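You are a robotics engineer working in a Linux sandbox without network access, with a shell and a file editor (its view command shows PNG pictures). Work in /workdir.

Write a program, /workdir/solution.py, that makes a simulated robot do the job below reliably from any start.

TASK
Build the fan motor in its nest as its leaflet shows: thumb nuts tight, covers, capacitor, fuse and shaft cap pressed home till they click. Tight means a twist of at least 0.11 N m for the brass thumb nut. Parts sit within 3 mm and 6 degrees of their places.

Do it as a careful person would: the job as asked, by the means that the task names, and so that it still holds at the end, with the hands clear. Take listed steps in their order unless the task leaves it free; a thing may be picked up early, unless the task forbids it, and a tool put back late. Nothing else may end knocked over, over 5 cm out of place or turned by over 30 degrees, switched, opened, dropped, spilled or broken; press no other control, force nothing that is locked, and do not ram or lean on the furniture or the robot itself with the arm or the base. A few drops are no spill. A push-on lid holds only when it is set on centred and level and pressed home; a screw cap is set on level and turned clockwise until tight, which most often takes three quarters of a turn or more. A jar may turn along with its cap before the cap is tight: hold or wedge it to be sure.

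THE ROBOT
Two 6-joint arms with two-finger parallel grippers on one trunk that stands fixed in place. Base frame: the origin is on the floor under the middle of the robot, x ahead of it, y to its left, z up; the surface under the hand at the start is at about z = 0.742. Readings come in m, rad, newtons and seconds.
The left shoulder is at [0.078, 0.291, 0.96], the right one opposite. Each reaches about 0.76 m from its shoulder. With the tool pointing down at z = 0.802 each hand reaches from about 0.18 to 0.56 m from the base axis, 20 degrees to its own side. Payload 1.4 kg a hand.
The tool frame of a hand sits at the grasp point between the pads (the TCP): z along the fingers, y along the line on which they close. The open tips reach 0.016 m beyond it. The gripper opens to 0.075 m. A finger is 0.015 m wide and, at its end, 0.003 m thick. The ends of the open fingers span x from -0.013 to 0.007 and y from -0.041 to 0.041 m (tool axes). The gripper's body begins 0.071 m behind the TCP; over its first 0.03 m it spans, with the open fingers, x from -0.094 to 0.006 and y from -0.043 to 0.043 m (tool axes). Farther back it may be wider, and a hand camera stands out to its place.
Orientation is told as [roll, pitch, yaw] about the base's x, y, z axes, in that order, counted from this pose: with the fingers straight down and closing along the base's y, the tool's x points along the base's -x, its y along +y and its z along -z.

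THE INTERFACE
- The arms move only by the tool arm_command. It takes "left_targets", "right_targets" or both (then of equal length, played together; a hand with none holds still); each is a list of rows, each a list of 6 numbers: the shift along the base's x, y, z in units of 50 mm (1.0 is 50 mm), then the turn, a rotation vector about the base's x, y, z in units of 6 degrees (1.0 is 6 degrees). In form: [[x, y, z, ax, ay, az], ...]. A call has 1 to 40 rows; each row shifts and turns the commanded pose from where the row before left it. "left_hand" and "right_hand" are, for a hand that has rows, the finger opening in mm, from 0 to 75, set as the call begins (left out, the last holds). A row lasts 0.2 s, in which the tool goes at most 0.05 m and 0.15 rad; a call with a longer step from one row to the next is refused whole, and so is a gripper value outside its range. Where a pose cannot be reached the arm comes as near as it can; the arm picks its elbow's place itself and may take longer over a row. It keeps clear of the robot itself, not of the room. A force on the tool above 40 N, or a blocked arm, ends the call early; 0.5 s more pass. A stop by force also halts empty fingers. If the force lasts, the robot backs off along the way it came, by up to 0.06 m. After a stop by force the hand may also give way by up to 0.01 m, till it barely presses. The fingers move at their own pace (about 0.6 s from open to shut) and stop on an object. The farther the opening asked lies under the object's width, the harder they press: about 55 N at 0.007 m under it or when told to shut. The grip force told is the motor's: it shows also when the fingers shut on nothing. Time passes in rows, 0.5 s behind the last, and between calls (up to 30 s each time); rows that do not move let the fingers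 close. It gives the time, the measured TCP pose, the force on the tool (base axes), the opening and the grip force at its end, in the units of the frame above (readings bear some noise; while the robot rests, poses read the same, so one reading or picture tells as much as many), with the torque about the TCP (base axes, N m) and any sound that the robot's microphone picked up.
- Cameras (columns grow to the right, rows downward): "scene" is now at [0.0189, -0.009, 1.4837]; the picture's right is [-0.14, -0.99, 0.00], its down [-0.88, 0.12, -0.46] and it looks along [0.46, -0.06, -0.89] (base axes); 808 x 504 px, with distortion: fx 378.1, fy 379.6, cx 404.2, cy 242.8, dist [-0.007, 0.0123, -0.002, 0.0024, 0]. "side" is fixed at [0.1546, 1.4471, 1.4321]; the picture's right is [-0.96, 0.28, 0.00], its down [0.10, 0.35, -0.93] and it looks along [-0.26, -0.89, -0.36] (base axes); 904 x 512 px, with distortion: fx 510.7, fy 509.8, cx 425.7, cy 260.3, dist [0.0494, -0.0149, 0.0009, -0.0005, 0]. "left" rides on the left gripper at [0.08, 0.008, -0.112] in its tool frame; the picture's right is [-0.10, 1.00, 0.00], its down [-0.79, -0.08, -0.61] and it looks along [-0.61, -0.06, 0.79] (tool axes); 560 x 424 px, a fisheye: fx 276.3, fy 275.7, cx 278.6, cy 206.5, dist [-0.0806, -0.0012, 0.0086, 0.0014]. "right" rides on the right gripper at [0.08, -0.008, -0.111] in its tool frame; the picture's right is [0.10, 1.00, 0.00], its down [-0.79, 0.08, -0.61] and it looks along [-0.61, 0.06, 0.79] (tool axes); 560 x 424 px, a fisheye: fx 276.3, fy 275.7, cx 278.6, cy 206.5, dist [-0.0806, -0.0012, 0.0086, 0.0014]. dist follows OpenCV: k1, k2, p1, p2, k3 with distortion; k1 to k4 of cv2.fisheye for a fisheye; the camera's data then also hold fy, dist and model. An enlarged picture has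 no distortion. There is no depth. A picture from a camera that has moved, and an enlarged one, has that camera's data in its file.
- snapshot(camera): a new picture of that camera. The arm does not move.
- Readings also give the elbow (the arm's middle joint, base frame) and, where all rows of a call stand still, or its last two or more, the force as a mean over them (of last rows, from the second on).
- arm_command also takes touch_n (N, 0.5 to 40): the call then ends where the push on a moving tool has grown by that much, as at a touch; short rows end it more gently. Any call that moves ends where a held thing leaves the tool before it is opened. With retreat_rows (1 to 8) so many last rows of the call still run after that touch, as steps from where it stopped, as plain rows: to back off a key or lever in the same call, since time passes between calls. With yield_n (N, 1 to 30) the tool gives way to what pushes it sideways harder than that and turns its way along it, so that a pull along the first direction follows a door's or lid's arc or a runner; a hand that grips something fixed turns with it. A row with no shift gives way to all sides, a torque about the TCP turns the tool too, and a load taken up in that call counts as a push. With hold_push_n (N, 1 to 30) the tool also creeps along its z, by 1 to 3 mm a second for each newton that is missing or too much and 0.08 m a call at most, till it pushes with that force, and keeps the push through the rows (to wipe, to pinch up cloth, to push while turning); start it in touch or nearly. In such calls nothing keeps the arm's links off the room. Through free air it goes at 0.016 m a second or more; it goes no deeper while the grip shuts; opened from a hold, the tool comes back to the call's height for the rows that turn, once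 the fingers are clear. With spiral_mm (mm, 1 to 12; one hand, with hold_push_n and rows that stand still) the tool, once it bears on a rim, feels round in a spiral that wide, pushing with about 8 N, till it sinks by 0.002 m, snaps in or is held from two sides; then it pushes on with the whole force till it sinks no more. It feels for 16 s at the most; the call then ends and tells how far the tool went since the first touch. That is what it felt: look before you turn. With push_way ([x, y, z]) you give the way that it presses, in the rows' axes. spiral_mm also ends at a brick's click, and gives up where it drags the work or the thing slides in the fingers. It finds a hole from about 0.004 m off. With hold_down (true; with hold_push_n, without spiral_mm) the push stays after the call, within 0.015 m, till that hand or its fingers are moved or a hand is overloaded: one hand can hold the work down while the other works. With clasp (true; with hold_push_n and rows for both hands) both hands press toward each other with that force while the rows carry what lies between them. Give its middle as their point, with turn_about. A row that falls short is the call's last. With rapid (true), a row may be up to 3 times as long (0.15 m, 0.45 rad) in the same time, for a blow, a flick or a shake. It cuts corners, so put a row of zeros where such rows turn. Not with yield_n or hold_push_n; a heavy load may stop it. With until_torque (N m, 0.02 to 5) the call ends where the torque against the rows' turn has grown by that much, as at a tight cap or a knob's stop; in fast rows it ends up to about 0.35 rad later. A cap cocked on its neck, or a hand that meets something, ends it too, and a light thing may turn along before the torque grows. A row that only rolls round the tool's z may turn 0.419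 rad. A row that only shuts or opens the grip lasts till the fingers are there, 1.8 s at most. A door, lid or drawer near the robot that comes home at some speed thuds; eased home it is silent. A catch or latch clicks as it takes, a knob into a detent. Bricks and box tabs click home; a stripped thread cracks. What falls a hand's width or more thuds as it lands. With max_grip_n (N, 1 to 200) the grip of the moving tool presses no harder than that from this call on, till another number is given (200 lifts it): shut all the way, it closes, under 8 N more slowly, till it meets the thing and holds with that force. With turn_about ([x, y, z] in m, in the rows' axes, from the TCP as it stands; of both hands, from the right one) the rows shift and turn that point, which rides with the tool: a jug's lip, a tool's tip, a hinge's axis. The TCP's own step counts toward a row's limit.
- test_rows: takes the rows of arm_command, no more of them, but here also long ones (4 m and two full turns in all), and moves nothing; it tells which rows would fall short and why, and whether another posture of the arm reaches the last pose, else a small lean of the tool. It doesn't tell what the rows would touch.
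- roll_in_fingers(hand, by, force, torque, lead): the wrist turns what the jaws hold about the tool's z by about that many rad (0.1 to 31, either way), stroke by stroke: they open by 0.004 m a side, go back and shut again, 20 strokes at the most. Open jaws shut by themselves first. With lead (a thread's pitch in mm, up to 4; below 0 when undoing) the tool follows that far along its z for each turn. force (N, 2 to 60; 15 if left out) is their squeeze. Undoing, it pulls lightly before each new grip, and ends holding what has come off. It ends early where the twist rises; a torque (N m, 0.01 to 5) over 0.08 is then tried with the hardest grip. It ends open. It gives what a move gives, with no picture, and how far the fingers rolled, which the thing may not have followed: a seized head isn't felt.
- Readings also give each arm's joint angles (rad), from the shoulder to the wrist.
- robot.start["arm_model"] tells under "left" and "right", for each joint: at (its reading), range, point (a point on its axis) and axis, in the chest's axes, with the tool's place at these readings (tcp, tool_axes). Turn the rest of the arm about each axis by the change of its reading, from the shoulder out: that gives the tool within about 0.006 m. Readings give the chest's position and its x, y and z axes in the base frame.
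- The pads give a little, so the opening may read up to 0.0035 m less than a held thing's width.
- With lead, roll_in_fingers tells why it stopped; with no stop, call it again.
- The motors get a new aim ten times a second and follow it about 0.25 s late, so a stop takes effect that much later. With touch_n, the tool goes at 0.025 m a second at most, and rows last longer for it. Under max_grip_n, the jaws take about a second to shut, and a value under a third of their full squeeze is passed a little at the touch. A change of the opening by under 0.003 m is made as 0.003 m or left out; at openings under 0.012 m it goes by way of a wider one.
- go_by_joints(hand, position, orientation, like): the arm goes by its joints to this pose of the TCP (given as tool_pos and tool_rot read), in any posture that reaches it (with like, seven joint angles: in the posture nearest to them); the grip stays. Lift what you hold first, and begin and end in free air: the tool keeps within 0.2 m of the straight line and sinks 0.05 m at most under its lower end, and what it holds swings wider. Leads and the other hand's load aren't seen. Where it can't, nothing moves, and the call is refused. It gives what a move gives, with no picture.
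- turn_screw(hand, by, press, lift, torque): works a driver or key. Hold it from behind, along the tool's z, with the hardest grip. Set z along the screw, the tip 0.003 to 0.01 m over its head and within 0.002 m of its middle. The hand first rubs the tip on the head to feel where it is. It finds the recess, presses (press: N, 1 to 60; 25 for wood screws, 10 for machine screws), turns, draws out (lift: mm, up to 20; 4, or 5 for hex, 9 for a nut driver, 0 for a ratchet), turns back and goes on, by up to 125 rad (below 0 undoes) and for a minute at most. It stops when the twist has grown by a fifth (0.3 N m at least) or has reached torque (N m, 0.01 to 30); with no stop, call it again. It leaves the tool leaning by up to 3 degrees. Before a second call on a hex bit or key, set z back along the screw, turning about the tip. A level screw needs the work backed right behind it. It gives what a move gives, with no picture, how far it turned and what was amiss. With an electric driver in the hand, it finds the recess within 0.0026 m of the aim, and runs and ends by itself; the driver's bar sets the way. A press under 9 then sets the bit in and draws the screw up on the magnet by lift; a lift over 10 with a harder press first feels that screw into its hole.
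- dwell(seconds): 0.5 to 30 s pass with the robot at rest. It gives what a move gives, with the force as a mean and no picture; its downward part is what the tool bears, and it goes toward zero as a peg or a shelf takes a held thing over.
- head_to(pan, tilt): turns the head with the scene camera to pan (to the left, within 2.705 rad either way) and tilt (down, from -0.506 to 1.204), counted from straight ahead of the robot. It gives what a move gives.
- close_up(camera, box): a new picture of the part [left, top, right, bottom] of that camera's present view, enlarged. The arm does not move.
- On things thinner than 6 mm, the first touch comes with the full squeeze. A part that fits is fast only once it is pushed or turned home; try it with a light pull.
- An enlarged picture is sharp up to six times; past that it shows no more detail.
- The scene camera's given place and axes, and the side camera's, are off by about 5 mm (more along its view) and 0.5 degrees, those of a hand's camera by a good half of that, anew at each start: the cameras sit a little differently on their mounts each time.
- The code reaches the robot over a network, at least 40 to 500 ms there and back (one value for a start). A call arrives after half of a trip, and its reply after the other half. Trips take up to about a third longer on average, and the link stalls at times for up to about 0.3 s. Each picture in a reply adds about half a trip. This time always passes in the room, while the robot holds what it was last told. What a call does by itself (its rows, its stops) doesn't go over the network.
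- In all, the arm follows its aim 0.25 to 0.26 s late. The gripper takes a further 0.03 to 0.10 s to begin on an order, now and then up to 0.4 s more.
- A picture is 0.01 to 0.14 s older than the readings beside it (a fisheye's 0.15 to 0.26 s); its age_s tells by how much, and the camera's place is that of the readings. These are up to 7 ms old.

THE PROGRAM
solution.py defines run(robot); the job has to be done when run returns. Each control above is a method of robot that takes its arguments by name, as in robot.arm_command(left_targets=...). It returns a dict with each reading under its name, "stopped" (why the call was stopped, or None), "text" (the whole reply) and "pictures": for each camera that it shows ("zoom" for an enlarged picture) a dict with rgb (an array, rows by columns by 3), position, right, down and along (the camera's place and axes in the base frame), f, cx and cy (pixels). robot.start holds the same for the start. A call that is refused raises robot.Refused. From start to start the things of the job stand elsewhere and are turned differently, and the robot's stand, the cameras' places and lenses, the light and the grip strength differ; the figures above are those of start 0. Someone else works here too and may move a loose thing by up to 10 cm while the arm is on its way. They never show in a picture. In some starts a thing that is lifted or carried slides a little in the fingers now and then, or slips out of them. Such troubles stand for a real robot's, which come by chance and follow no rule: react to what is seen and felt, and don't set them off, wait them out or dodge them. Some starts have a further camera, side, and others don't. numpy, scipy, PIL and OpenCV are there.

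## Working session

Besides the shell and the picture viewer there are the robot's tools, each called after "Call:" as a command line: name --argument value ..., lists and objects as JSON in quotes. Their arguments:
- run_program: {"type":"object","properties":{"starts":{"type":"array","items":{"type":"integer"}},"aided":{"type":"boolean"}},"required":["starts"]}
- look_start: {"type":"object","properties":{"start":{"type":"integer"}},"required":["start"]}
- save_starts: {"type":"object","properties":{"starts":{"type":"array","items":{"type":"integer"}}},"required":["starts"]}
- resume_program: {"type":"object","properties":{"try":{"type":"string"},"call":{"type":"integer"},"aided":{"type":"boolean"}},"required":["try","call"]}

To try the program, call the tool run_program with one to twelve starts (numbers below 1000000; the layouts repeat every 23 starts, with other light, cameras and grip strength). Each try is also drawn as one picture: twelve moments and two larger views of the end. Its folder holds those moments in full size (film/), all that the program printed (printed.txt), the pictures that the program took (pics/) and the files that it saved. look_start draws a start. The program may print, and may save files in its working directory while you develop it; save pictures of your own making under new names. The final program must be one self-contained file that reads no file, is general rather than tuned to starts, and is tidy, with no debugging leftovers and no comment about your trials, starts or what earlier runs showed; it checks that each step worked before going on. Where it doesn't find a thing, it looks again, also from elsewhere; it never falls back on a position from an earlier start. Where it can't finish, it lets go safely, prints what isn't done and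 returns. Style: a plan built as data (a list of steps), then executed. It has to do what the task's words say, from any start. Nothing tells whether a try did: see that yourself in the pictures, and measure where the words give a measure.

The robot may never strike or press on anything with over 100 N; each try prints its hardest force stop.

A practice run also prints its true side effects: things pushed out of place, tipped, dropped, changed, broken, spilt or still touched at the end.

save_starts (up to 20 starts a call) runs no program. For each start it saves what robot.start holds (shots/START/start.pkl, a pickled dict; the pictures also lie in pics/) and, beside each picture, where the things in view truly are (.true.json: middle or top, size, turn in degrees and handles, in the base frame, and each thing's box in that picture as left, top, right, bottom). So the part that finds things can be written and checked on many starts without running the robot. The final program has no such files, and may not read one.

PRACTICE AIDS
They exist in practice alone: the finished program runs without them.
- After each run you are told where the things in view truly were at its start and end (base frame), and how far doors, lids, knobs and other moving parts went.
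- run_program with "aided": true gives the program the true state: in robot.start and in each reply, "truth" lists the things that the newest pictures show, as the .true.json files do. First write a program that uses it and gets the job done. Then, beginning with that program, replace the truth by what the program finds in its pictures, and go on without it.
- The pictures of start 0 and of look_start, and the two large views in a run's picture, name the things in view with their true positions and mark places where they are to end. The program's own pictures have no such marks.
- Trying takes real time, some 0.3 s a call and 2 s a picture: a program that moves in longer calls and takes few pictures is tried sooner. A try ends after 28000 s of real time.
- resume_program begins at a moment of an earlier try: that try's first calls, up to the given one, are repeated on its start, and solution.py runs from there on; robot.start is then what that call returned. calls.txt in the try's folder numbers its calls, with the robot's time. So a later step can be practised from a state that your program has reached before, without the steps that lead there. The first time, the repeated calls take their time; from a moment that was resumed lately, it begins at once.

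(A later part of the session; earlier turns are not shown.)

```bash
cd /workdir && cat src/55_bench.py src/65_travel.py
```

```text
# ---------------------------------------------------------------- the bench: where things are

@dataclass(eq=False)
class Thing:
    name: str
    kind: Kind
    holder: object = None
    lost: bool = True
    built: bool = False
    clicked: bool = False
    hidden: bool = False        # whether only a hand's camera has found it
    sure: float = 0.0           # how sure it is which end is its top
    strain: object = None       # how the fingers squash it
    fitting: object = None      # how it was set in
    home: object = None         # where it was first taken from


class Bench:
    """The nest, the things round it and the hands. The nest, as first seen, fixes the frame."""

    ON_TABLE = spread((3, 3, 0.3), (0.4, 0.4, 3))
    IN_HAND = spread((1.5, 0.4, 1.5), (1, 3, 1))
    SWINGS = np.radians([0, 6, -6, 12, -12, 20, -20, 30, -30, 42, -42, 55, -55, 70, -70, 90, -90])

    def __init__(self, robot, names):
        self.robot, self.belief = robot, Belief()
        self.belief.set("stand", np.zeros(6), spread((7, 7, 1), (0.1, 0.1, 0.8)))
        self.hands = [Hand(robot, side, self.belief) for side in ("left", "right")]
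        self.nest, self.stand = Thing("nest", NEST, built=True), Thing("stand", KINDS["stand"])
        self.things = [self.nest, *(Thing(name, KINDS[name]) for name in names), self.stand]
        self.placed = [self.nest]
        self.frame = robot.start["pictures"]["scene"]["rgb"].shape[1::-1]
        self.leaflet = self.clutter = self.free = self.unseen = self.view = None
        self.doubts, self.shunned = [], []

    def pose(self, thing):
        return thing.holder.true() @ self.belief[thing] if thing.holder else self.belief[thing]

    def put(self, thing, T, cov, holder=None):
        self.belief.set(thing, T, cov)
        thing.holder, thing.lost, thing.strain = holder, False, np.eye(4)

    def present(self, but=()):
        return [thing for thing in self.things if not thing.lost and thing not in but]

    def loose(self, but=()):
        return [thing for thing in self.present([*but, self.stand]) if not thing.built]

    def nearest_loose(self, name):
        return min((thing for thing in self.present() if thing.name == name and not thing.built), default=None,
                   key=lambda thing: np.linalg.norm((self.pose(thing) - self.pose(self.nest))[:3, 3]))

    def reach(self, places):
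        """How far places are, over the table, from the nearer arm's base."""
        return np.min([np.linalg.norm((places - hand.base)[..., :2], axis=-1) for hand in self.hands], 0)

    def last_built(self, name):
        return [thing for thing in self.placed if thing.built and thing.name == name][-1]

    def perched(self, thing):
        """Whether a thing is known to sit on the work, where the head camera does not look for it."""
        return not thing.lost and carry(self.pose(thing), thing.kind.corners)[:, 2].min() > TABLE_Z + 8 * MM

    def bodies(self, things):
        return [(thing.kind.solids, self.pose(thing) @ thing.strain) for thing in things]

    # ------------------------------------------------------------ looking from the head

    def overview(self):
        """The table as the head camera sees it, stitched from four enlarged pictures."""
        boxes = [np.array([u, v, u + 1 / 3, v + 1 / 3]) * (self.frame * 2) for u in (0.17, 0.497) for v in (0.2, 0.525)]
        picture, whites = stitch([self.robot.close_up(camera="scene", box=box.tolist())["pictures"]["zoom"] for box in boxes])
        return Survey(View(picture, camera_of(picture)), whites)

    def survey(self):
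        """Finds the nest if it is not known yet, and every loose thing anew."""
        survey = self.overview()
        if self.nest.lost:
            found = survey.find([NEST], [], survey.seen)
            if not found:
                raise Trouble("the nest is not in sight")
            T = found[0].pose
            self.put(self.nest, NEST.resting(T[:3, 3], heading(T[:3, 0]), STANDING), spread(0.01, 0.001))
            self.leaflet = survey.leaflet(found[0].pose)
        for thing in self.present():
            thing.lost = not (thing.built or thing.holder or thing.hidden or self.perched(thing) or survey.allows(
                thing.kind, self.pose(thing), [*self.bodies(self.present([thing])), *self.fixed()]))
        for thorough in (False, True):
            self.search(survey, thorough, doubts=self.doubts)
        self.chart(survey)

    def fixed(self):
        return [([LEAFLET], self.leaflet), ([SHELF], np.eye(4))]

    def search(self, survey, thorough, in_front=(), doubts=()):
        """Looks for the lost things on the table round the nest; gives those that were found."""
        area, found = np.linalg.norm(survey.cells - self.pose(self.nest)[:3, 3], axis=-1) < 0.45, []
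        area &= survey.blur(survey.table, 0.02) > 0.05
        lost = [thing for thing in self.things if thing.lost]
        others = [*self.bodies(self.present()), *self.fixed(), *in_front]
        known = [Sighting(thing.kind, self.pose(thing), 1) for thing in self.present() if not thing.holder]
        for one in survey.find([thing.kind for thing in lost], others, area, known, doubts, thorough):
            found.append(next(thing for thing in lost if thing.lost and thing.kind is one.kind))
            self.put(found[-1], one.pose, self.ON_TABLE)
            found[-1].sure = 0.3
        return found

    def chart(self, survey):
        """Notes the free mat, and as clutter whatever else stands on it."""
        view, table = survey.view, survey.table
        known = cv2.dilate(survey.flatten(view.silhouette(self.bodies(self.present()))), np.ones((11, 11))) > 0
        hidden = cv2.dilate(survey.flatten(view.silhouette(self.fixed())), np.ones((11, 11))) > 0
        plain = np.maximum(survey.mat, survey.likeness(survey.flat, WOOD))
        clutter = (survey.blur(plain, 2 * MM) < 0.25) & table & survey.seen & ~known & ~hidden
        clutter &= np.linalg.norm(survey.cells - self.pose(self.nest)[:3, 3], axis=-1) < 0.55
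        cells = survey.cells[::3, ::3][clutter[::3, ::3]]
        heights = np.clip(survey.blur(clutter, 12 * MM)[::3, ::3][clutter[::3, ::3]] * 0.1, 0.015, 0.055)
        self.clutter = np.vstack([cells + np.outer(heights * share, UP) for share in (0.5, 1)])
        room = cv2.distanceTransform(np.uint8(table & ~clutter & ~hidden & survey.seen), cv2.DIST_L2, 5) * survey.CELL
        self.unseen = survey.cells[::5, ::5][((known | hidden) & table | clutter)[::5, ::5]]
        even = cv2.erode(np.uint8(survey.bare | known), np.ones((15, 15))) > 0
        self.free = np.c_[survey.cells[::5, ::5][even[::5, ::5]], room[::5, ::5][even[::5, ::5]]]

    # ------------------------------------------------------------ looking from a hand

    def group(self, thing):
        """The thing; the nest comes with the square parts that are built onto it."""
        return [one for one in self.present() if one.built and one.kind.turns] if thing is self.nest else [thing]

    def in_the_way(self, hand, view, thing):
        """The bodies that could hide a part of the thing."""
        def cone(one):
            ray = carry(self.pose(one), one.kind.middle) - view.eye
            return ray, np.arcsin(min(1, one.kind.radius / np.linalg.norm(ray)))

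        ray, width = cone(thing)
        near = [one for one in self.present(self.group(thing)) if angle_between(cone(one)[0], ray) < cone(one)[1] + width]
        return self.bodies(near) + [(gripper(hand.width)[:3], hand.true())]

    def match(self, hand, view, thing):
        """Fits a thing to a hand's picture; also gives how its pose there hangs on the belief, and its spread."""
        view.camera, T = hand.camera(), self.pose(thing)
        about = carry(T, thing.kind.middle)
        rates = self.belief.rates([*hand.errors, thing], lambda: twist_of(
            view.camera @ inverse(hand.camera()) @ self.pose(thing) @ inverse(T), about))
        prior = rates @ self.belief.cov @ rates.T + spread(0.1, 0.1)
        reach = 3 * np.sqrt(np.linalg.eigvalsh(prior[:3, :3])[-1])
        search = reach if reach * view.f / np.linalg.norm(about - view.eye) > 14 else 0
        return view.fit(self.bodies(self.group(thing)), self.in_the_way(hand, view, thing), about, prior, search), rates, prior

    def study(self, hand, view, thing, need=0.5):
        """Lets the belief learn from a hand's picture of a thing; gives the share of its edges that are there, if enough are."""
        fit, rates, prior = self.match(hand, view, thing)
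        if fit.support < need:
            return 0.0
        ray = np.r_[fit.about - view.eye, 0, 0, 0] * 0.08 * MM / thing.kind.bulk.half.max()
        blur = np.eye(6) + fit.gain @ (spread(0.08, 0.1) + np.outer(ray, ray))
        gain = np.linalg.solve(blur, fit.gain)
        mean = twist_of(fit.motion, fit.about)
        mean = prior @ np.linalg.solve(np.eye(6) + gain @ prior, np.linalg.solve(blur, (np.linalg.inv(prior) + fit.gain) @ mean))
        self.belief.absorb(rates, prior, mean, gain)
        view.camera = hand.camera()
        return fit.support

    def look(self, hand, thing, doubt=None, margin=10 * MM, need=0.5):
        """Takes a picture of a thing and studies it; if it does not fit as expected, once more with `doubt` added to its pose."""
        view = self.view = hand.picture(carry(self.pose(thing), thing.kind.corners), margin)
        seen = self.study(hand, view, thing)
        if not seen and doubt is not None:
            self.belief.loosen(thing, doubt)
            seen = self.study(hand, view, thing, need)
        return seen

    def choose(self, hand, thing, poses, cov, need=0.5):
        """Takes a picture of a thing that may have any of some poses, and studies it from the one that fits best."""
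        view = self.view = hand.picture(np.vstack([carry(T, thing.kind.corners) for T in poses]), 10 * MM)
        supports = []
        for T in poses:
            self.put(thing, T, cov)
            supports.append(self.match(hand, view, thing)[0].support)
        self.put(thing, poses[np.argmax(supports)], cov)
        return self.study(hand, view, thing, need)

    def recognise(self, hand, thing):
        """Looks at a thing on the table; tells whether it rests as was believed, and puts the belief right if not."""
        kind, seen = thing.kind, self.look(hand, thing, self.ON_TABLE * 4, 22 * MM, 0.45)
        view, T, as_believed = self.view, self.pose(thing), True
        middle = carry(T, kind.bulk.middle)
        if seen < 0.75:
            taken = np.array([carry(self.pose(other), other.kind.bulk.middle) for other in self.present([thing])])
            fits = view.resting_fits(kind, view.project(middle), self.in_the_way(hand, view, thing), kind.attitudes, 22 * MM)
            support, rival = max((fit for fit in fits if np.linalg.norm(carry(fit[1], kind.bulk.middle) - taken, axis=1).min() > 12 * MM),
                                 key=lambda fit: fit[0], default=(0, T))
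            if support > max(seen + 0.08, 0.6) and (not seen or kind.attitude(rival) != kind.attitude(T)):
                self.put(thing, rival, self.ON_TABLE)
                thing.sure, as_believed = 0.0, False
            elif not seen:
                self.doubts.append((kind, middle))
                thing.hidden, thing.lost = False, True
                raise Trouble(f"the {thing.name} is not where it was")
        return self.read_marks(hand, thing) and as_believed

    def read_marks(self, hand, thing):
        """Tells whether the last picture agrees on which end of a thing is its top, and turns it over in the belief if not."""
        if not thing.kind.marks:
            return True
        T = self.pose(thing)
        shown, lead = self.view.right_way_round(thing.kind, T, self.in_the_way(hand, self.view, thing), thing.sure)
        thing.sure = min(lead, 6)
        if shown is not T:
            self.belief.set(thing, self.belief[thing] @ inverse(T) @ shown, self.IN_HAND if thing.holder else self.ON_TABLE)
        return shown is T

    def check_hold(self, hand, thing, points=()):
        """Sees how a thing sits in the fingers, also if it has swung about between them; some points are to be in the picture too."""
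        kind, tool, seen = thing.kind, hand.true(), 0.0
        if hand.width > min(kind.jaws) * MM / 2:
            view = self.view = hand.picture(np.vstack([carry(self.pose(thing), kind.corners), *points]), 10 * MM)
            seen = self.study(hand, view, thing, 0.38)
            if seen < 0.65:
                axes, others, rivals = np.kron(np.eye(2), tool[:3, :3]), self.in_the_way(hand, view, thing), []
                edges = len(view.edges(self.bodies([thing]), others)[0]) + 1
                for swing in self.SWINGS[:None if seen < 0.5 else 11]:
                    T = tool @ motion(np.r_[0, 0, 0, 0, swing, 0], PAD) @ self.belief[thing]
                    fit = view.fit([(kind.solids, T @ thing.strain)], others, carry(T, kind.middle),
                                   axes @ spread((4, 0.7, 4), (1, 5, 1)) @ axes.T, 12 * MM)
                    rivals.append((fit.support * min(1, fit.count / edges) ** 0.5, fit.support, inverse(tool) @ fit.motion @ T))
                merit, support, rival = max(rivals, key=lambda one: one[0])
                if support > 0.6 and merit > max(seen, 0.3) + 0.16:
                    self.belief.set(thing, rival, self.IN_HAND * 4)
                    seen = self.study(hand, view, thing, 0.38)
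        if not seen:
            raise Trouble(f"the {thing.name} is not in the fingers")

    def orient(self, hand):
        """Finds where the hand truly is, by the nest."""
        if not self.look(hand, self.nest):
            self.belief.loosen(hand.wander, np.diag((2 * hand.WANDER) ** 2))
            if not self.look(hand, self.nest):
                raise Trouble("the hand's camera does not find the nest")

    def aim_camera(self, hand):
        """Finds how the camera sits on the hand, by the open fingers."""
        T = hand.true()
        view = hand.picture(carry(T, np.vstack([wire.corners for wire in OPEN_FINGERS])), 10 * MM)
        rates = self.belief.rates([hand.mount], lambda: twist_of(view.camera @ inverse(hand.camera()), T[:3, 3]))
        prior = rates @ self.belief.cov @ rates.T + spread(0.1, 0.05)
        fit = view.fit([(OPEN_FINGERS, T)], [], T[:3, 3], prior, 10 * MM)
        if fit.support > 0.7:
            self.belief.absorb(rates, prior, twist_of(fit.motion, T[:3, 3]), fit.gain)
        return fit.support > 0.7

    # ------------------------------------------------------------ room

    def cloud(self, thing):
        """Points on a thing, each with the distance that a hand must keep from it."""
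        points = carry(self.pose(thing), thing.kind.skin)
        topples = thing.kind is KINDS["rotor"] and self.pose(thing)[2, 2] > 0.7
        return np.c_[points, np.full(len(points), 0 if thing.built else 14 * MM if topples else 2 * MM)]

    def obstacles(self, but=()):
        """Such points on everything that a hand must keep off."""
        room = (carry(self.leaflet, LEAFLET_FACE), 6 * MM), (SHELF_EDGE, 10 * MM), (self.clutter, 3 * MM)
        return np.vstack([*(self.cloud(thing) for thing in self.present(but) if not thing.holder),
                          *(np.c_[points, np.full(len(points), keep)] for points, keep in room)])


def clearance(solids, T, obstacles, enough=0.03):
    """How far some solids at a pose are from the table and the obstacles, up to `enough`."""
    gap = enough
    for solid in solids:
        corners = carry(T, solid.corners)
        low, high = corners.min(0) - enough - 0.015, corners.max(0) + enough + 0.015
        near = obstacles[obstacles[:, 2] > low[2]]
        near = near[(near[:, 0] > low[0]) & (near[:, 0] < high[0]) & (near[:, 1] > low[1]) & (near[:, 1] < high[1])]
        gaps = solid.distance((near[:, :3] - T[:3, 3]) @ T[:3, :3]) - near[:, 3]
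        gap = min(gap, corners[:, 2].min() - TABLE_Z, gaps.min(initial=enough))
    return gap


# ---------------------------------------------------------------- getting about

def route(bench, hand, goal, opening):
    """Joint places from here to the goal's that keep the hand and its load off everything."""
    solids = gripper(max(opening or 0, hand.width))
    solids += [Hull(carry(bench.belief[thing], thing.kind.corners) / MM) for thing in bench.things if thing.holder is hand]
    obstacles = bench.obstacles()
    ends = [hand.true(), hand.true(goal)]
    room = 0.025 if hand.calibrated else 0.05
    gaps = [clearance(solids, T, obstacles, room) for T in ends]

    def by_way_of(height, back):
        vias = [moved(T, UP * max(height - T[2, 3], 0) + back * unit((hand.base - T[:3, 3]) * [1, 1, 0])) for T in ends]
        knots = [hand.q, *np.clip(hand.joints(np.array(vias)), hand.LOW + 0.05, hand.HIGH - 0.05), goal]
        return np.vstack([np.linspace(a, b, int(np.abs(b - a).max() / 0.01) + 2)[1:] for a, b in zip(knots, knots[1:])])

    def paced(path):
        """The path in steps that are short near its ends, and how far each lies from the ends."""
        tools = hand.true(np.r_[[hand.q], path])
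        turns = np.linalg.norm(vector_of(tools[1:, :3, :3] @ tools[:-1, :3, :3].transpose(0, 2, 1)), axis=1)
        way = np.cumsum(np.maximum(np.linalg.norm(np.diff(tools[:, :3, 3], axis=0), axis=1), 0.3 * turns))
        pace = np.clip(0.008 + 0.4 * np.minimum(way, way[-1] - way), 0, 0.037)
        rows = np.cumsum(np.diff(way, prepend=0) / pace)
        picks = np.searchsorted(rows, np.linspace(0, rows[-1], int(rows[-1]) + 2)[1:]).clip(0, len(path) - 1)
        return path[picks], np.c_[way, way[-1] - way][picks]

    lowest = min(T[2, 3] for T in ends)
    paths = [paced(by_way_of(lowest + rise, back)) for rise in np.arange(0, 0.25, 0.03) for back in (0, 0.04, 0.1)]
    best = np.inf, None
    for path, away in sorted(paths, key=lambda one: len(one[0])):
        harm = 0
        for T, need in zip(hand.true(path), np.minimum((gaps + 0.25 * away).min(1) - 2 * MM, room)):
            harm += max(0, need - clearance(solids, T, obstacles, room)) ** 2
            if harm > best[0]:
                break
        if harm < best[0]:
            best = harm, path
        if harm == 0:
            break
    return best[1]


def free_to_open(bench, hand, tool, opening):
    """Whether the fingers, at a pose, would touch nothing on their way to an opening."""
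    swept = [finger for width in np.linspace(hand.width, opening, 5) for finger in gripper(width)[:2]]
    return abs(opening - hand.width) < 2 * MM or clearance(swept, tool, bench.obstacles(), 0.01) > 6 * MM


def travel(bench, hand, tool, opening=None):
    """Takes the hand through free air to a pose, with the other hand out of the way."""
    if not hand.reaches(tool, -0.03):
        raise Trouble("a place is out of reach")
    for other in bench.hands:
        if other is not hand:
            park(bench, other)
    if opening is not None and not free_to_open(bench, hand, hand.true(), opening):
        path = route(bench, hand, hand.joints(tool), None)
        hand.move(path[:next((k + 2 for k, T in enumerate(hand.true(path)) if free_to_open(bench, hand, T, opening)), None)])
    hand.settle(route(bench, hand, hand.joints(tool), opening), opening)


def park(bench, hand):
    if np.abs(hand.q - hand.rest).max() > 0.1:
        hand.move(route(bench, hand, hand.rest, None))


def vantage(bench, hand, point, distance, swivel, pitch):
    """A free tool pose from which the hand's camera looks at a point, as near as can be to the one described."""
    radial, mount = heading(point - hand.base), hand.belief[hand.mount]
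    tries = np.array(list(itertools.product(np.arange(0, 0.2, 0.03), np.arange(-1.2, 1.3, 0.2), np.arange(-0.7, 1.5, 0.1))))
    tries = tries[np.argsort(np.abs(tries - [0, swivel, pitch]) @ [8, 1, 1])]
    turns = spin(2, radial + tries[:, 1]) @ spin(1, -tries[:, 2]) @ DOWN
    tools = np.tile(np.eye(4), (len(tries), 1, 1))
    tools[:, :3, :3] = turns
    tools[:, :3, 3] = point - turns @ mount[:3, 3] - turns @ mount[:3, 2] * (distance + tries[:, :1])
    obstacles, room = bench.obstacles(), 0.025 if hand.calibrated else 0.055
    for tool in tools[hand.reaches(tools, 0.1)]:
        if clearance(gripper(0.05), tool, obstacles, room) >= room:
            return tool
    raise Trouble("the hand finds no place to look from")


def calibrate(bench, hand):
    """Learns the arm's errors from a few views of the nest."""
    hand.settle([hand.rest], 75 * MM)
    bench.aim_camera(hand)
    for view in ((0.32, 0, 0), (0.27, -0.9, 0.4), (0.27, 0.9, 0.2)):
        travel(bench, hand, vantage(bench, hand, bench.pose(bench.nest)[:3, 3], *view), 50 * MM)
        bench.orient(hand)
        hand.calibrated = True
```

```bash
cd /workdir && cat src/70_skills.py src/75_screw.py; cat dev/p5.py dev/p5.sh dev/p3.sh; cat dev/dry.py
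```

```text
# ---------------------------------------------------------------- taking and setting down

def lookout(bench, thing, plan):
    """From where, in a thing's frame, the hand sees it before a grasp: back along the fingers, and higher for a better view."""
    hand, T = plan.hand, bench.pose(thing)
    back = np.clip(0.03 - carry(inverse(plan.grasp), thing.kind.corners)[:, 2].min(), 0.035, 0.09)
    tools = [moved(T @ plan.grasp @ pose(-UP * back), UP * rise) for rise in np.arange(0, 0.09, 0.02)]
    points, others, obstacles = carry(T, thing.kind.skin), bench.bodies(bench.present([thing])), bench.obstacles([thing])

    def merit(tool):
        eye = (tool @ bench.belief[hand.mount])[:3, 3]
        return (in_sight(eye, points, others).mean() + 0.6 * min(unit(eye - points.mean(0))[2], 0.5) - 2 * tool[2, 3]
                + hand.reaches(tool, 0.02) + 100 * clearance(gripper(plan.opening), tool, obstacles, 0.006))

    return inverse(T) @ max(tools, key=merit)


def approach(bench, thing, plan):
    """Brings the open hand over a thing, by sight; tells whether the thing rests as the plan took it to."""
    hand, over = plan.hand, lookout(bench, thing, plan)
    travel(bench, hand, bench.pose(thing) @ over, plan.opening)
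    for _ in range(3):
        if not bench.recognise(hand, thing):
            return False
        if np.linalg.norm((bench.pose(thing) @ over - hand.true())[:3, 3]) < 3 * MM:
            break
        hand.settle(hand.line(bench.pose(thing) @ over, 0.01))
    return True


def take(bench, thing, plan):
    """Grips a thing over which the hand stands, and lifts it; tells whether it sits in the fingers as was planned."""
    hand, kind, tool = plan.hand, thing.kind, bench.pose(thing) @ plan.grasp
    for rises, within in (((0.028, 0.014), (1.3, 1.3, 4)), ((-2 * MM * plan.rough,), (1.8, 1.8, 1.5))):
        hand.glide(*(moved(tool, way_out(tool) * rise) for rise in rises))
        hand.home_in(PAD, carry(tool, PAD) + way_out(tool) * rises[-1], within)
    if (hand.true() - tool)[2, 3] > 5 * MM:
        hand.withdraw(0.035)
        raise Trouble(f"the fingers do not get down to the {thing.name}")
    hand.grip(plan.width - kind.squash * MM, LIGHT_GRIP if plan.rough else FULL_GRIP)
    thing.hidden, thing.home = False, bench.pose(thing)[:3, 3] if thing.home is None else thing.home
    if not (min(kind.jaws) * MM if plan.rough else plan.width) - 7 * MM < hand.width < plan.width + 2 * MM:
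        let_go(bench, hand, min(plan.opening, hand.width + 8 * MM), 0.035)
        raise Trouble(f"the fingers did not close on the {thing.name}")
    held = inverse(hand.true()) @ bench.pose(thing)
    middle = carry(held, kind.middle)
    bench.put(thing, moved(held, [0, -middle[1], 0]), bench.IN_HAND, hand)
    hand.burden = kind.weight, middle
    if kind.squash < 10:
        across = np.r_[held[1, :3], 0]
        thing.strain = np.eye(4) + np.outer(across, across) * ((hand.width + MM) / plan.width - 1)
    hand.settle(hand.line(moved(hand.true(), UP * 0.035), 0.008))
    if plan.rough:
        return True
    bench.check_hold(hand, thing)
    return bench.read_marks(hand, thing) and angle_between(bench.belief[thing][:3, 2], held[:3, 2]) < 12 * DEG


def let_go(bench, hand, opening, rise, doubt=spread(0.7, 1)):
    """Opens the fingers and draws the hand off."""
    for thing in bench.things:
        if thing.holder is hand:
            bench.put(thing, bench.pose(thing), doubt)
    hand.burden = None
    hand.send([hand.q + hand.bias(hand.q)] * 2)
    hand.grip(opening)
    hand.withdraw(rise)


def set_aside(bench, thing, plan, unseen=False):
    """Sets a held thing down on the mat."""
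    hand, goal = plan.hand, plan.tool @ inverse(plan.grasp)
    travel(bench, hand, moved(plan.tool, UP * 0.02))
    if not unseen:
        bench.belief.loosen(thing, bench.IN_HAND)
        bench.check_hold(hand, thing)
    tool = goal @ inverse(bench.belief[thing])
    if not hand.reaches(tool, 0) or clearance(gripper(hand.width), tool, bench.obstacles(), 0.01) < 0:
        tool = plan.tool
    tool = moved(grounded(thing, tool, bench.belief[thing]), -UP * MM)
    hand.rub(tool, PAD, 1, 0, hand.line(tool, 3 * MM))
    if not unseen and (hand.true() - tool)[2, 3] > 13 * MM:
        bench.shunned.append(goal[:3, 3])
        hand.rise(0.03)
        raise Trouble(f"something is in the way where the {thing.name} was to be set down")
    let_go(bench, hand, plan.width + 14 * MM, 0.035)
    middles = (carry(T, thing.kind.middle) for T in (bench.pose(thing), goal))
    bench.put(thing, moved(goal, np.subtract(*middles) * [1, 1, 0]), bench.ON_TABLE)


def put_aside(bench, thing, avoid=(), roughest=np.inf):
    """Brings a thing to a roomy place on the mat; tells whether there was a way to."""
    plan = plan_aside(bench, thing, avoid) or plan_rough(bench, thing, avoid, roughest)
    if plan and approach(bench, thing, plan):
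        set_aside(bench, thing, plan if take(bench, thing, plan) else plan_held(bench, thing), plan.rough)
        if plan.rough:
            thing.lost = True
            clear_hands(bench)
            bench.survey()
    return plan is not None


def make_room(bench, thing, goals=()):
    """Shifts what keeps the hand from a thing or its goals, or the thing itself, or at last the stand; tells whether it could."""
    def shifted(movable, places, **how):
        others, wanted = hindrances(bench, thing, functools.partial(places, bench, thing, **how), movable)
        return any(put_aside(bench, other, wanted) for other in others)

    parts, everything = bench.loose([thing]), [one for one in bench.present([thing]) if not one.built]
    if goals and not easiest(sum(ends_of(bench, thing, bench.obstacles([thing, *parts]), goals), [])):
        return False
    return (shifted(parts, starts_of) or shifted(parts, ends_of, goals=goals) or put_aside(bench, thing, roughest=6)
            or shifted(everything, starts_of) or shifted(everything, starts_of, rough=True) or put_aside(bench, thing))


def hiding_places(bench, kind):
    """Yields places where a thing was sought in vain, and then others that cover what the head camera cannot see."""
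    places = [place for sought, place in bench.doubts if sought is kind][-2:]
    cells = bench.unseen[np.linalg.norm(bench.unseen - bench.pose(bench.nest)[:3, 3], axis=1) < 0.42]
    while places or len(cells):
        place = places.pop() if places else cells[cKDTree(cells).query_ball_point(cells, 0.1, return_length=True).argmax()]
        cells = cells[np.linalg.norm(cells - place, axis=1) > 0.12]
        yield place


def seek(bench, name):
    """The loose thing of a name that is nearest to the nest; the hands' cameras look where the head's cannot."""
    for thorough, pitch in ((False, -0.6), (True, 0)):
        for place in hiding_places(bench, KINDS[name]):
            if bench.nearest_loose(name):
                break
            hand = min(bench.hands, key=lambda one: np.linalg.norm(one.base - place))
            with tolerated():
                travel(bench, hand, vantage(bench, hand, place, 0.28, 0, pitch))
                for found in bench.search(Survey(hand.picture(place[None], 0.14)), thorough, [(gripper(hand.width)[:3], hand.true())]):
                    found.hidden = True
    if not (thing := bench.nearest_loose(name)):
        raise Trouble(f"no {name} is in sight")
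    return thing


def fetch(bench, name, goals):
    """Gets a thing of a name into a hand, so that it can be brought to one of its goals; gives it and the plan for that."""
    thing = seek(bench, name)
    for _ in range(9):
        plan = plan_carry(bench, thing, goals)
        if plan is None:
            if not make_room(bench, thing, goals):
                raise Trouble(f"no grasp brings the {name} to its place")
            thing = seek(bench, name)
        elif approach(bench, thing, plan):
            if not take(bench, thing, plan) or plan.final:
                plan = plan_held(bench, thing, goals)
            if plan.final:
                return thing, plan
            set_aside(bench, thing, plan)
    raise Trouble(f"the {name} was taken up too often")


def clear_hands(bench):
    """Puts down what the hands hold and takes them out of the way."""
    for thing in bench.present():
        hand = thing.holder
        for unseen in (False, False, True):
            if thing.holder and hand.width > min(thing.kind.jaws) * MM / 2:
                with tolerated():
                    set_aside(bench, thing, plan_held(bench, thing), unseen)
        if thing.holder and hand.width <= min(thing.kind.jaws) * MM / 2:
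            thing.holder, thing.lost, hand.burden = None, True, None
    for hand in bench.hands:
        park(bench, hand)


# ---------------------------------------------------------------- screwing a nut down

TIGHT = 0.125       # N m
THREAD_PITCH = 0.8 * MM
NUT_OPENING = 26 * MM
STROKE_STEP = 7.5 * DEG
BRIEF_SHAKE = np.array([1.5, 1.5, -1.3, -1.3, 1, 1, -0.6, -0.6, 0])


def widest_stroke(bench, nut, seat):
    """The hand that can turn a nut farthest in one go, its pose at the stroke's start, and the stroke's angle."""
    grasps, yaws = grasps_of(nut.kind), np.arange(np.pi, -np.pi, -STROKE_STEP / 2)
    obstacles = bench.obstacles([nut])
    obstacles = obstacles[(obstacles[:, 2] > seat[2] + 2 * MM) & (np.linalg.norm((obstacles[:, :3] - seat)[:, :2], axis=1) > 4 * MM)]
    best = -np.inf, None, None, 0
    for hand, lean in itertools.product(bench.hands, range(17)):
        tools = np.array([pose(seat, spin(2, heading(seat - hand.base) + yaw)) @ grasps.tools[33 + lean] for yaw in yaws])
        reached = hand.reaches(np.array([tools, pose(UP * 0.03) @ tools]), 0.08).all(0)
        gaps = np.array([ok and clearance(gripper(NUT_OPENING), tool, obstacles, 0.005) for ok, tool in zip(reached, tools)])
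        bent = hand.joints(tools)[:, 2] > -0.55
        for fit, risk in (((gaps > 4 * MM) & bent, 0), (gaps > 4 * MM, 0.35), (gaps > 1.5 * MM, 0.75)):
            for run in np.split(np.arange(len(fit)), np.nonzero(np.diff(fit))[0] + 1):
                run = run[max(0, len(run) - 49) // 2:][:49]
                merit = np.log(len(run)) - 0.02 * lean - 0.25 * (hand is not nut.fitting.hand) - risk
                if fit[run[0]] and len(run) > 4 and merit > best[0]:
                    best = merit, hand, tools[run[0]], (len(run) - 1) * STROKE_STEP / 2
    if best[1] is None:
        raise Trouble("no hand can turn the nut")
    return best[1:]


def turn_nut(hand, start, seat, sweep, angle):
    """Strokes a nut clockwise by an angle, or till the fingers slip on it; gives the twist that it then bears."""
    def arc(end, step, rise=0):
        turns = np.linspace(0, end, round(end / step) + 1)
        return hand.joints(np.array([motion(np.r_[UP * rise, -UP * turn], seat) @ start for turn in turns]))

    def ready():
        """Brings the open fingers to the stroke's start, from above if they are caught; tells whether they got there."""
        for _ in range(4):
            if np.linalg.norm((hand.true() - start)[:3, 3]) < 4 * MM:
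                return True
            if hand.pressed():
                hand.glide(moved(hand.true(), UP * 12 * MM), moved(start, UP * 12 * MM))
            hand.settle(hand.line(start, 6 * MM))
        return False

    def stroke(opening, legs):
        """Turns leg by leg, opens and goes back a little higher; gives the twist after each leg for which the hold was good."""
        twists = []
        if ready():
            for leg in legs:
                if hand.move(leg, opening) or abs(hand.width - max(opening, 17 * MM)) > 2 * MM:
                    break
                twists.append(hand.wrench[5])
            back = raised[np.abs(whole - hand.q).sum(1).argmin()::-1]
            hand.settle([*[hand.aim - hand.bias(hand.aim)] * len(legs[:3]), *back, whole[0]], NUT_OPENING, BRIEF_SHAKE)
        return twists

    def measure():
        """The twist in a short stroke, less that which the arm feels with open fingers."""
        idle, loaded = stroke(NUT_OPENING, steps[::2])[1:], stroke(0, steps)[3:]
        return np.mean(loaded) - np.mean(idle) if idle and loaded else 0

    whole, raised = arc(sweep, STROKE_STEP), arc(sweep, STROKE_STEP, min(sweep * 5, 7) * MM)
    steps = arc(min(sweep, 32 * DEG), 4 * DEG)[:, None]
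    for _ in range(int(angle / sweep) + 1):
        twists = stroke(0, [whole])
        if not twists:
            break
        if twists[0] > 0.1 and (twist := measure()) > TIGHT:
            return twist
    return measure()


def screw_down(bench, nut, seat):
    """Turns a nut until it is tight, and sees between whiles how far it has gone down."""
    hand, start, sweep = widest_stroke(bench, nut, seat)
    over, twist = moved(start, UP * 0.024), 0
    travel(bench, hand, over, NUT_OPENING)
    for _ in range(8):
        bench.orient(hand)
        if not bench.choose(hand, nut, [pose(seat + UP * rise * MM) for rise in (0, 3, 6)], spread((0.7, 0.7, 1.5), 1)):
            raise Trouble("the nut is not on its post")
        height = bench.pose(nut)[2, 3] - seat[2]
        if twist > TIGHT and height < 1.5 * MM:
            return
        hand.settle(hand.line(start, 6 * MM))
        twist = turn_nut(hand, start, seat, sweep, 2 * np.pi * (max(height, 0) / THREAD_PITCH + 2))
        lifted = moved(hand.true(), UP * (over - hand.true())[2, 3])
        hand.settle([*hand.line(lifted, 6 * MM), *hand.line(over, 0.01, lifted)])
    raise Trouble("the nut does not come tight")
# survey check for marked parts: crops of cap/fuse/capacitor + top sightings; refreshes /tmp/sv*.pkl
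from p3 import *
from util import sheet
LOG=[]
_ex=Survey.examine
def ex(s,*a,**k):
    r=_ex(s,*a,**k);LOG.append((r,len(a)>4));return r
Survey.examine=ex
for n in map(int,sys.argv[1:]):
    LOG.clear();B=Bench(Fake(n),NAMES);B.survey();V=B.overview().view;TR=truth(n)
    pickle.dump(([None if t.lost else B.pose(t) for t in B.things],B.leaflet,B.clutter,B.free,B.unseen),open(f'/tmp/sv{n}.pkl','wb'))
    out=[];ims=[]
    for t in B.things[1:]:
        if t.lost:out.append(t.name+' LOST');continue
        c=carry(B.pose(t),t.kind.middle);d=[np.linalg.norm(c-x['centre']) for x in TR if NM.get(x['name'],x['name'])==t.name]
        if d and min(d)>.02:out.append(t.name+' off %.0f'%(min(d)*1e3))
        if (B.pose(t)[2,2]<.5) and not t.kind.lies:out.append(t.name+' lying')
    for nm in ('shaft cap','fuse','capacitor'):
        t=[t for t in B.things if t.name==nm][0]
        if t.lost:ims.append(np.zeros((130,130,3),np.uint8));continue
        T=B.pose(t);u=V.project(carry(T,t.kind.middle));M=np.array([[1.5,0,65-1.5*u[0]],[0,1.5,65-1.5*u[1]]]);im=cv2.warpAffine(V.rgb,M,(130,130),flags=cv2.INTER_CUBIC)
        for p in V.project(V.edges([(t.kind.solids,T)],(),5)[0]):im[int(p[1]*1.5+M[1,2]+.5)%130,int(p[0]*1.5+M[0,2]+.5)%130]=(255,0,255)
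        p=V.project(carry(T,UP*t.kind.height*1.3))*1.5+M[:,2];cv2.circle(im,(int(p[0]),int(p[1])),3,(0,255,255),-1);cv2.putText(im,str(n),(2,14),0,.5,(255,255,255));ims.append(im)
        L=sorted([(r.score,th,r.middle) for r,th in LOG if r.kind is t.kind],key=lambda x:-x[0]);keep=[]
        for s,th,m in L:
            if all(np.linalg.norm(m-k[2])>.01 for k in keep):keep.append((s,th,m))
        if keep[0][0]<.45 or keep[1][0]>.15:out.append(nm[:5]+' '+' '.join('%.2f%s(%.2f,%.2f)'%(s,'t'*th,*m[:2]) for s,th,m in keep[:3]))
    cv2.imwrite(f'/tmp/mk{n}.png',np.hstack(ims)[...,::-1]);print(n,out,flush=True)
cd /workdir/dev; (python p5.py 0 2 4 6 8 10 12 14 16 18 > /tmp/o1 2>&1 & python p5.py 1 3 5 7 9 11 13 15 17 19 > /tmp/o2 2>&1; wait); cat /tmp/o1 /tmp/o2 | sort -n
python -c "
import cv2,numpy as np
I=[cv2.imread(f'/tmp/mk{n}.png') for n in range(20)];cv2.imwrite('/workdir/pics/a.png',np.vstack([np.hstack(I[k:k+3]+[I[0]*0]*(k+3-len(I) if k+3>len(I) else 0)) for k in range(0,20,3)]))"
cd /workdir/dev; (python p3.py 0 2 4 6 8 10 12 14 16 18 > /tmp/o1 2>&1 & python p3.py 1 3 5 7 9 11 13 15 17 19 > /tmp/o2 2>&1; wait); cat /tmp/o1 /tmp/o2 | sort -n
# kinematic dry run of the whole plan, to catch Python errors:  python dry.py LAYOUT
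import sys,types,traceback
from p1 import *
import p3,core
from core import *
G=types.SimpleNamespace(w=0,n=0,rows=0)
class Mock:
    class Refused(Exception):pass
    def __init__(s,B): s.start=B.robot.start;s.cmd={h.side:h.reading for h in B.hands};s.open={'left':.075,'right':.075};s.t=0
    def rep(s):
        r=dict(s.start,stopped=None,text='',time_s=s.t);G.n+=1
        for h,T in s.cmd.items():
            r[h+'_tool_pos']=list(T[:3,3]);r[h+'_tool_rot']=list(Rotation.from_matrix(T[:3,:3]@DOWN).as_euler('xyz'));r[h+'_gripper_width']=max(s.open[h],G.w)
        return r
    def arm_command(s,**k):
        for h in s.cmd:
            if h+'_hand' in k:s.open[h]=k[h+'_hand']*MM
            for row in k.get(h+'_targets',[]):
                row=np.array(row);G.rows+=1;s.t+=.2
                assert np.linalg.norm(row[:3])<=1 and np.linalg.norm(row[3:])*np.radians(6)<=.15,('long',row)
                T=s.cmd[h];s.cmd[h]=pose(T[:3,3]+row[:3]*.05,turn_of(row[3:]*np.radians(6))@T[:3,:3])
        s.t+=.7;return s.rep()
Hand.DRAG=Hand.DRAG*1e-3;Hand.drag=lambda s,q:np.full(6,1e-4);Hand.carrying=lambda s,q:0
_f=Arm.forcing;Arm.forcing=lambda s,q,f,p,t=(0,0,0):_f(s,q,f,p,t)*1e-3
Hand.picture=lambda s,*a:types.SimpleNamespace(eye=s.camera()[:3,3],right_way_round=lambda k,T,o,sure:(T,sure+2))
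Bench.study=lambda *a,**k:.8;Bench.survey=lambda s:[setattr(t,"lost",False) for t in s.things];Bench.aim_camera=lambda s,h:True
_t=core.take
def take(B,t,p):G.w=p.width-MM;return _t(B,t,p)
core.take=take
_l=core.let_go
def let_go(*a,**k):G.w=0;return _l(*a,**k)
core.let_go=let_go
_n=core.turn_nut
def turn_nut(h,st,se,sw,an):
    G.w=.017;_n(h,st,se,sw,sw);G.w=0;t=B.last_built('nut');B.belief.values[t]=pose(se,B.pose(t)[:3,:3]);return .2
core.turn_nut=turn_nut
core.put_aside=p3.put_aside;_i=Fitting.inside;Fitting.inside=lambda *a:_i(*a) or True
for n in map(int,sys.argv[1:]):
    B=p3.cached(n);M=B.robot=Mock(B)
    for h in B.hands:h.robot=M
    out=[]
    for k,st in enumerate(PLAN):
        t0=M.t;c0=time.process_time()
        try:st.do(B)
        except Trouble as e:print(k,st,'TROUBLE',e);break
        out.append('%d:%.0f/%.0f'%(k,M.t-t0,time.process_time()-c0))
    clear_hands(B);print(n,' '.join(out),'total %.0f'%M.t,G.n)
```

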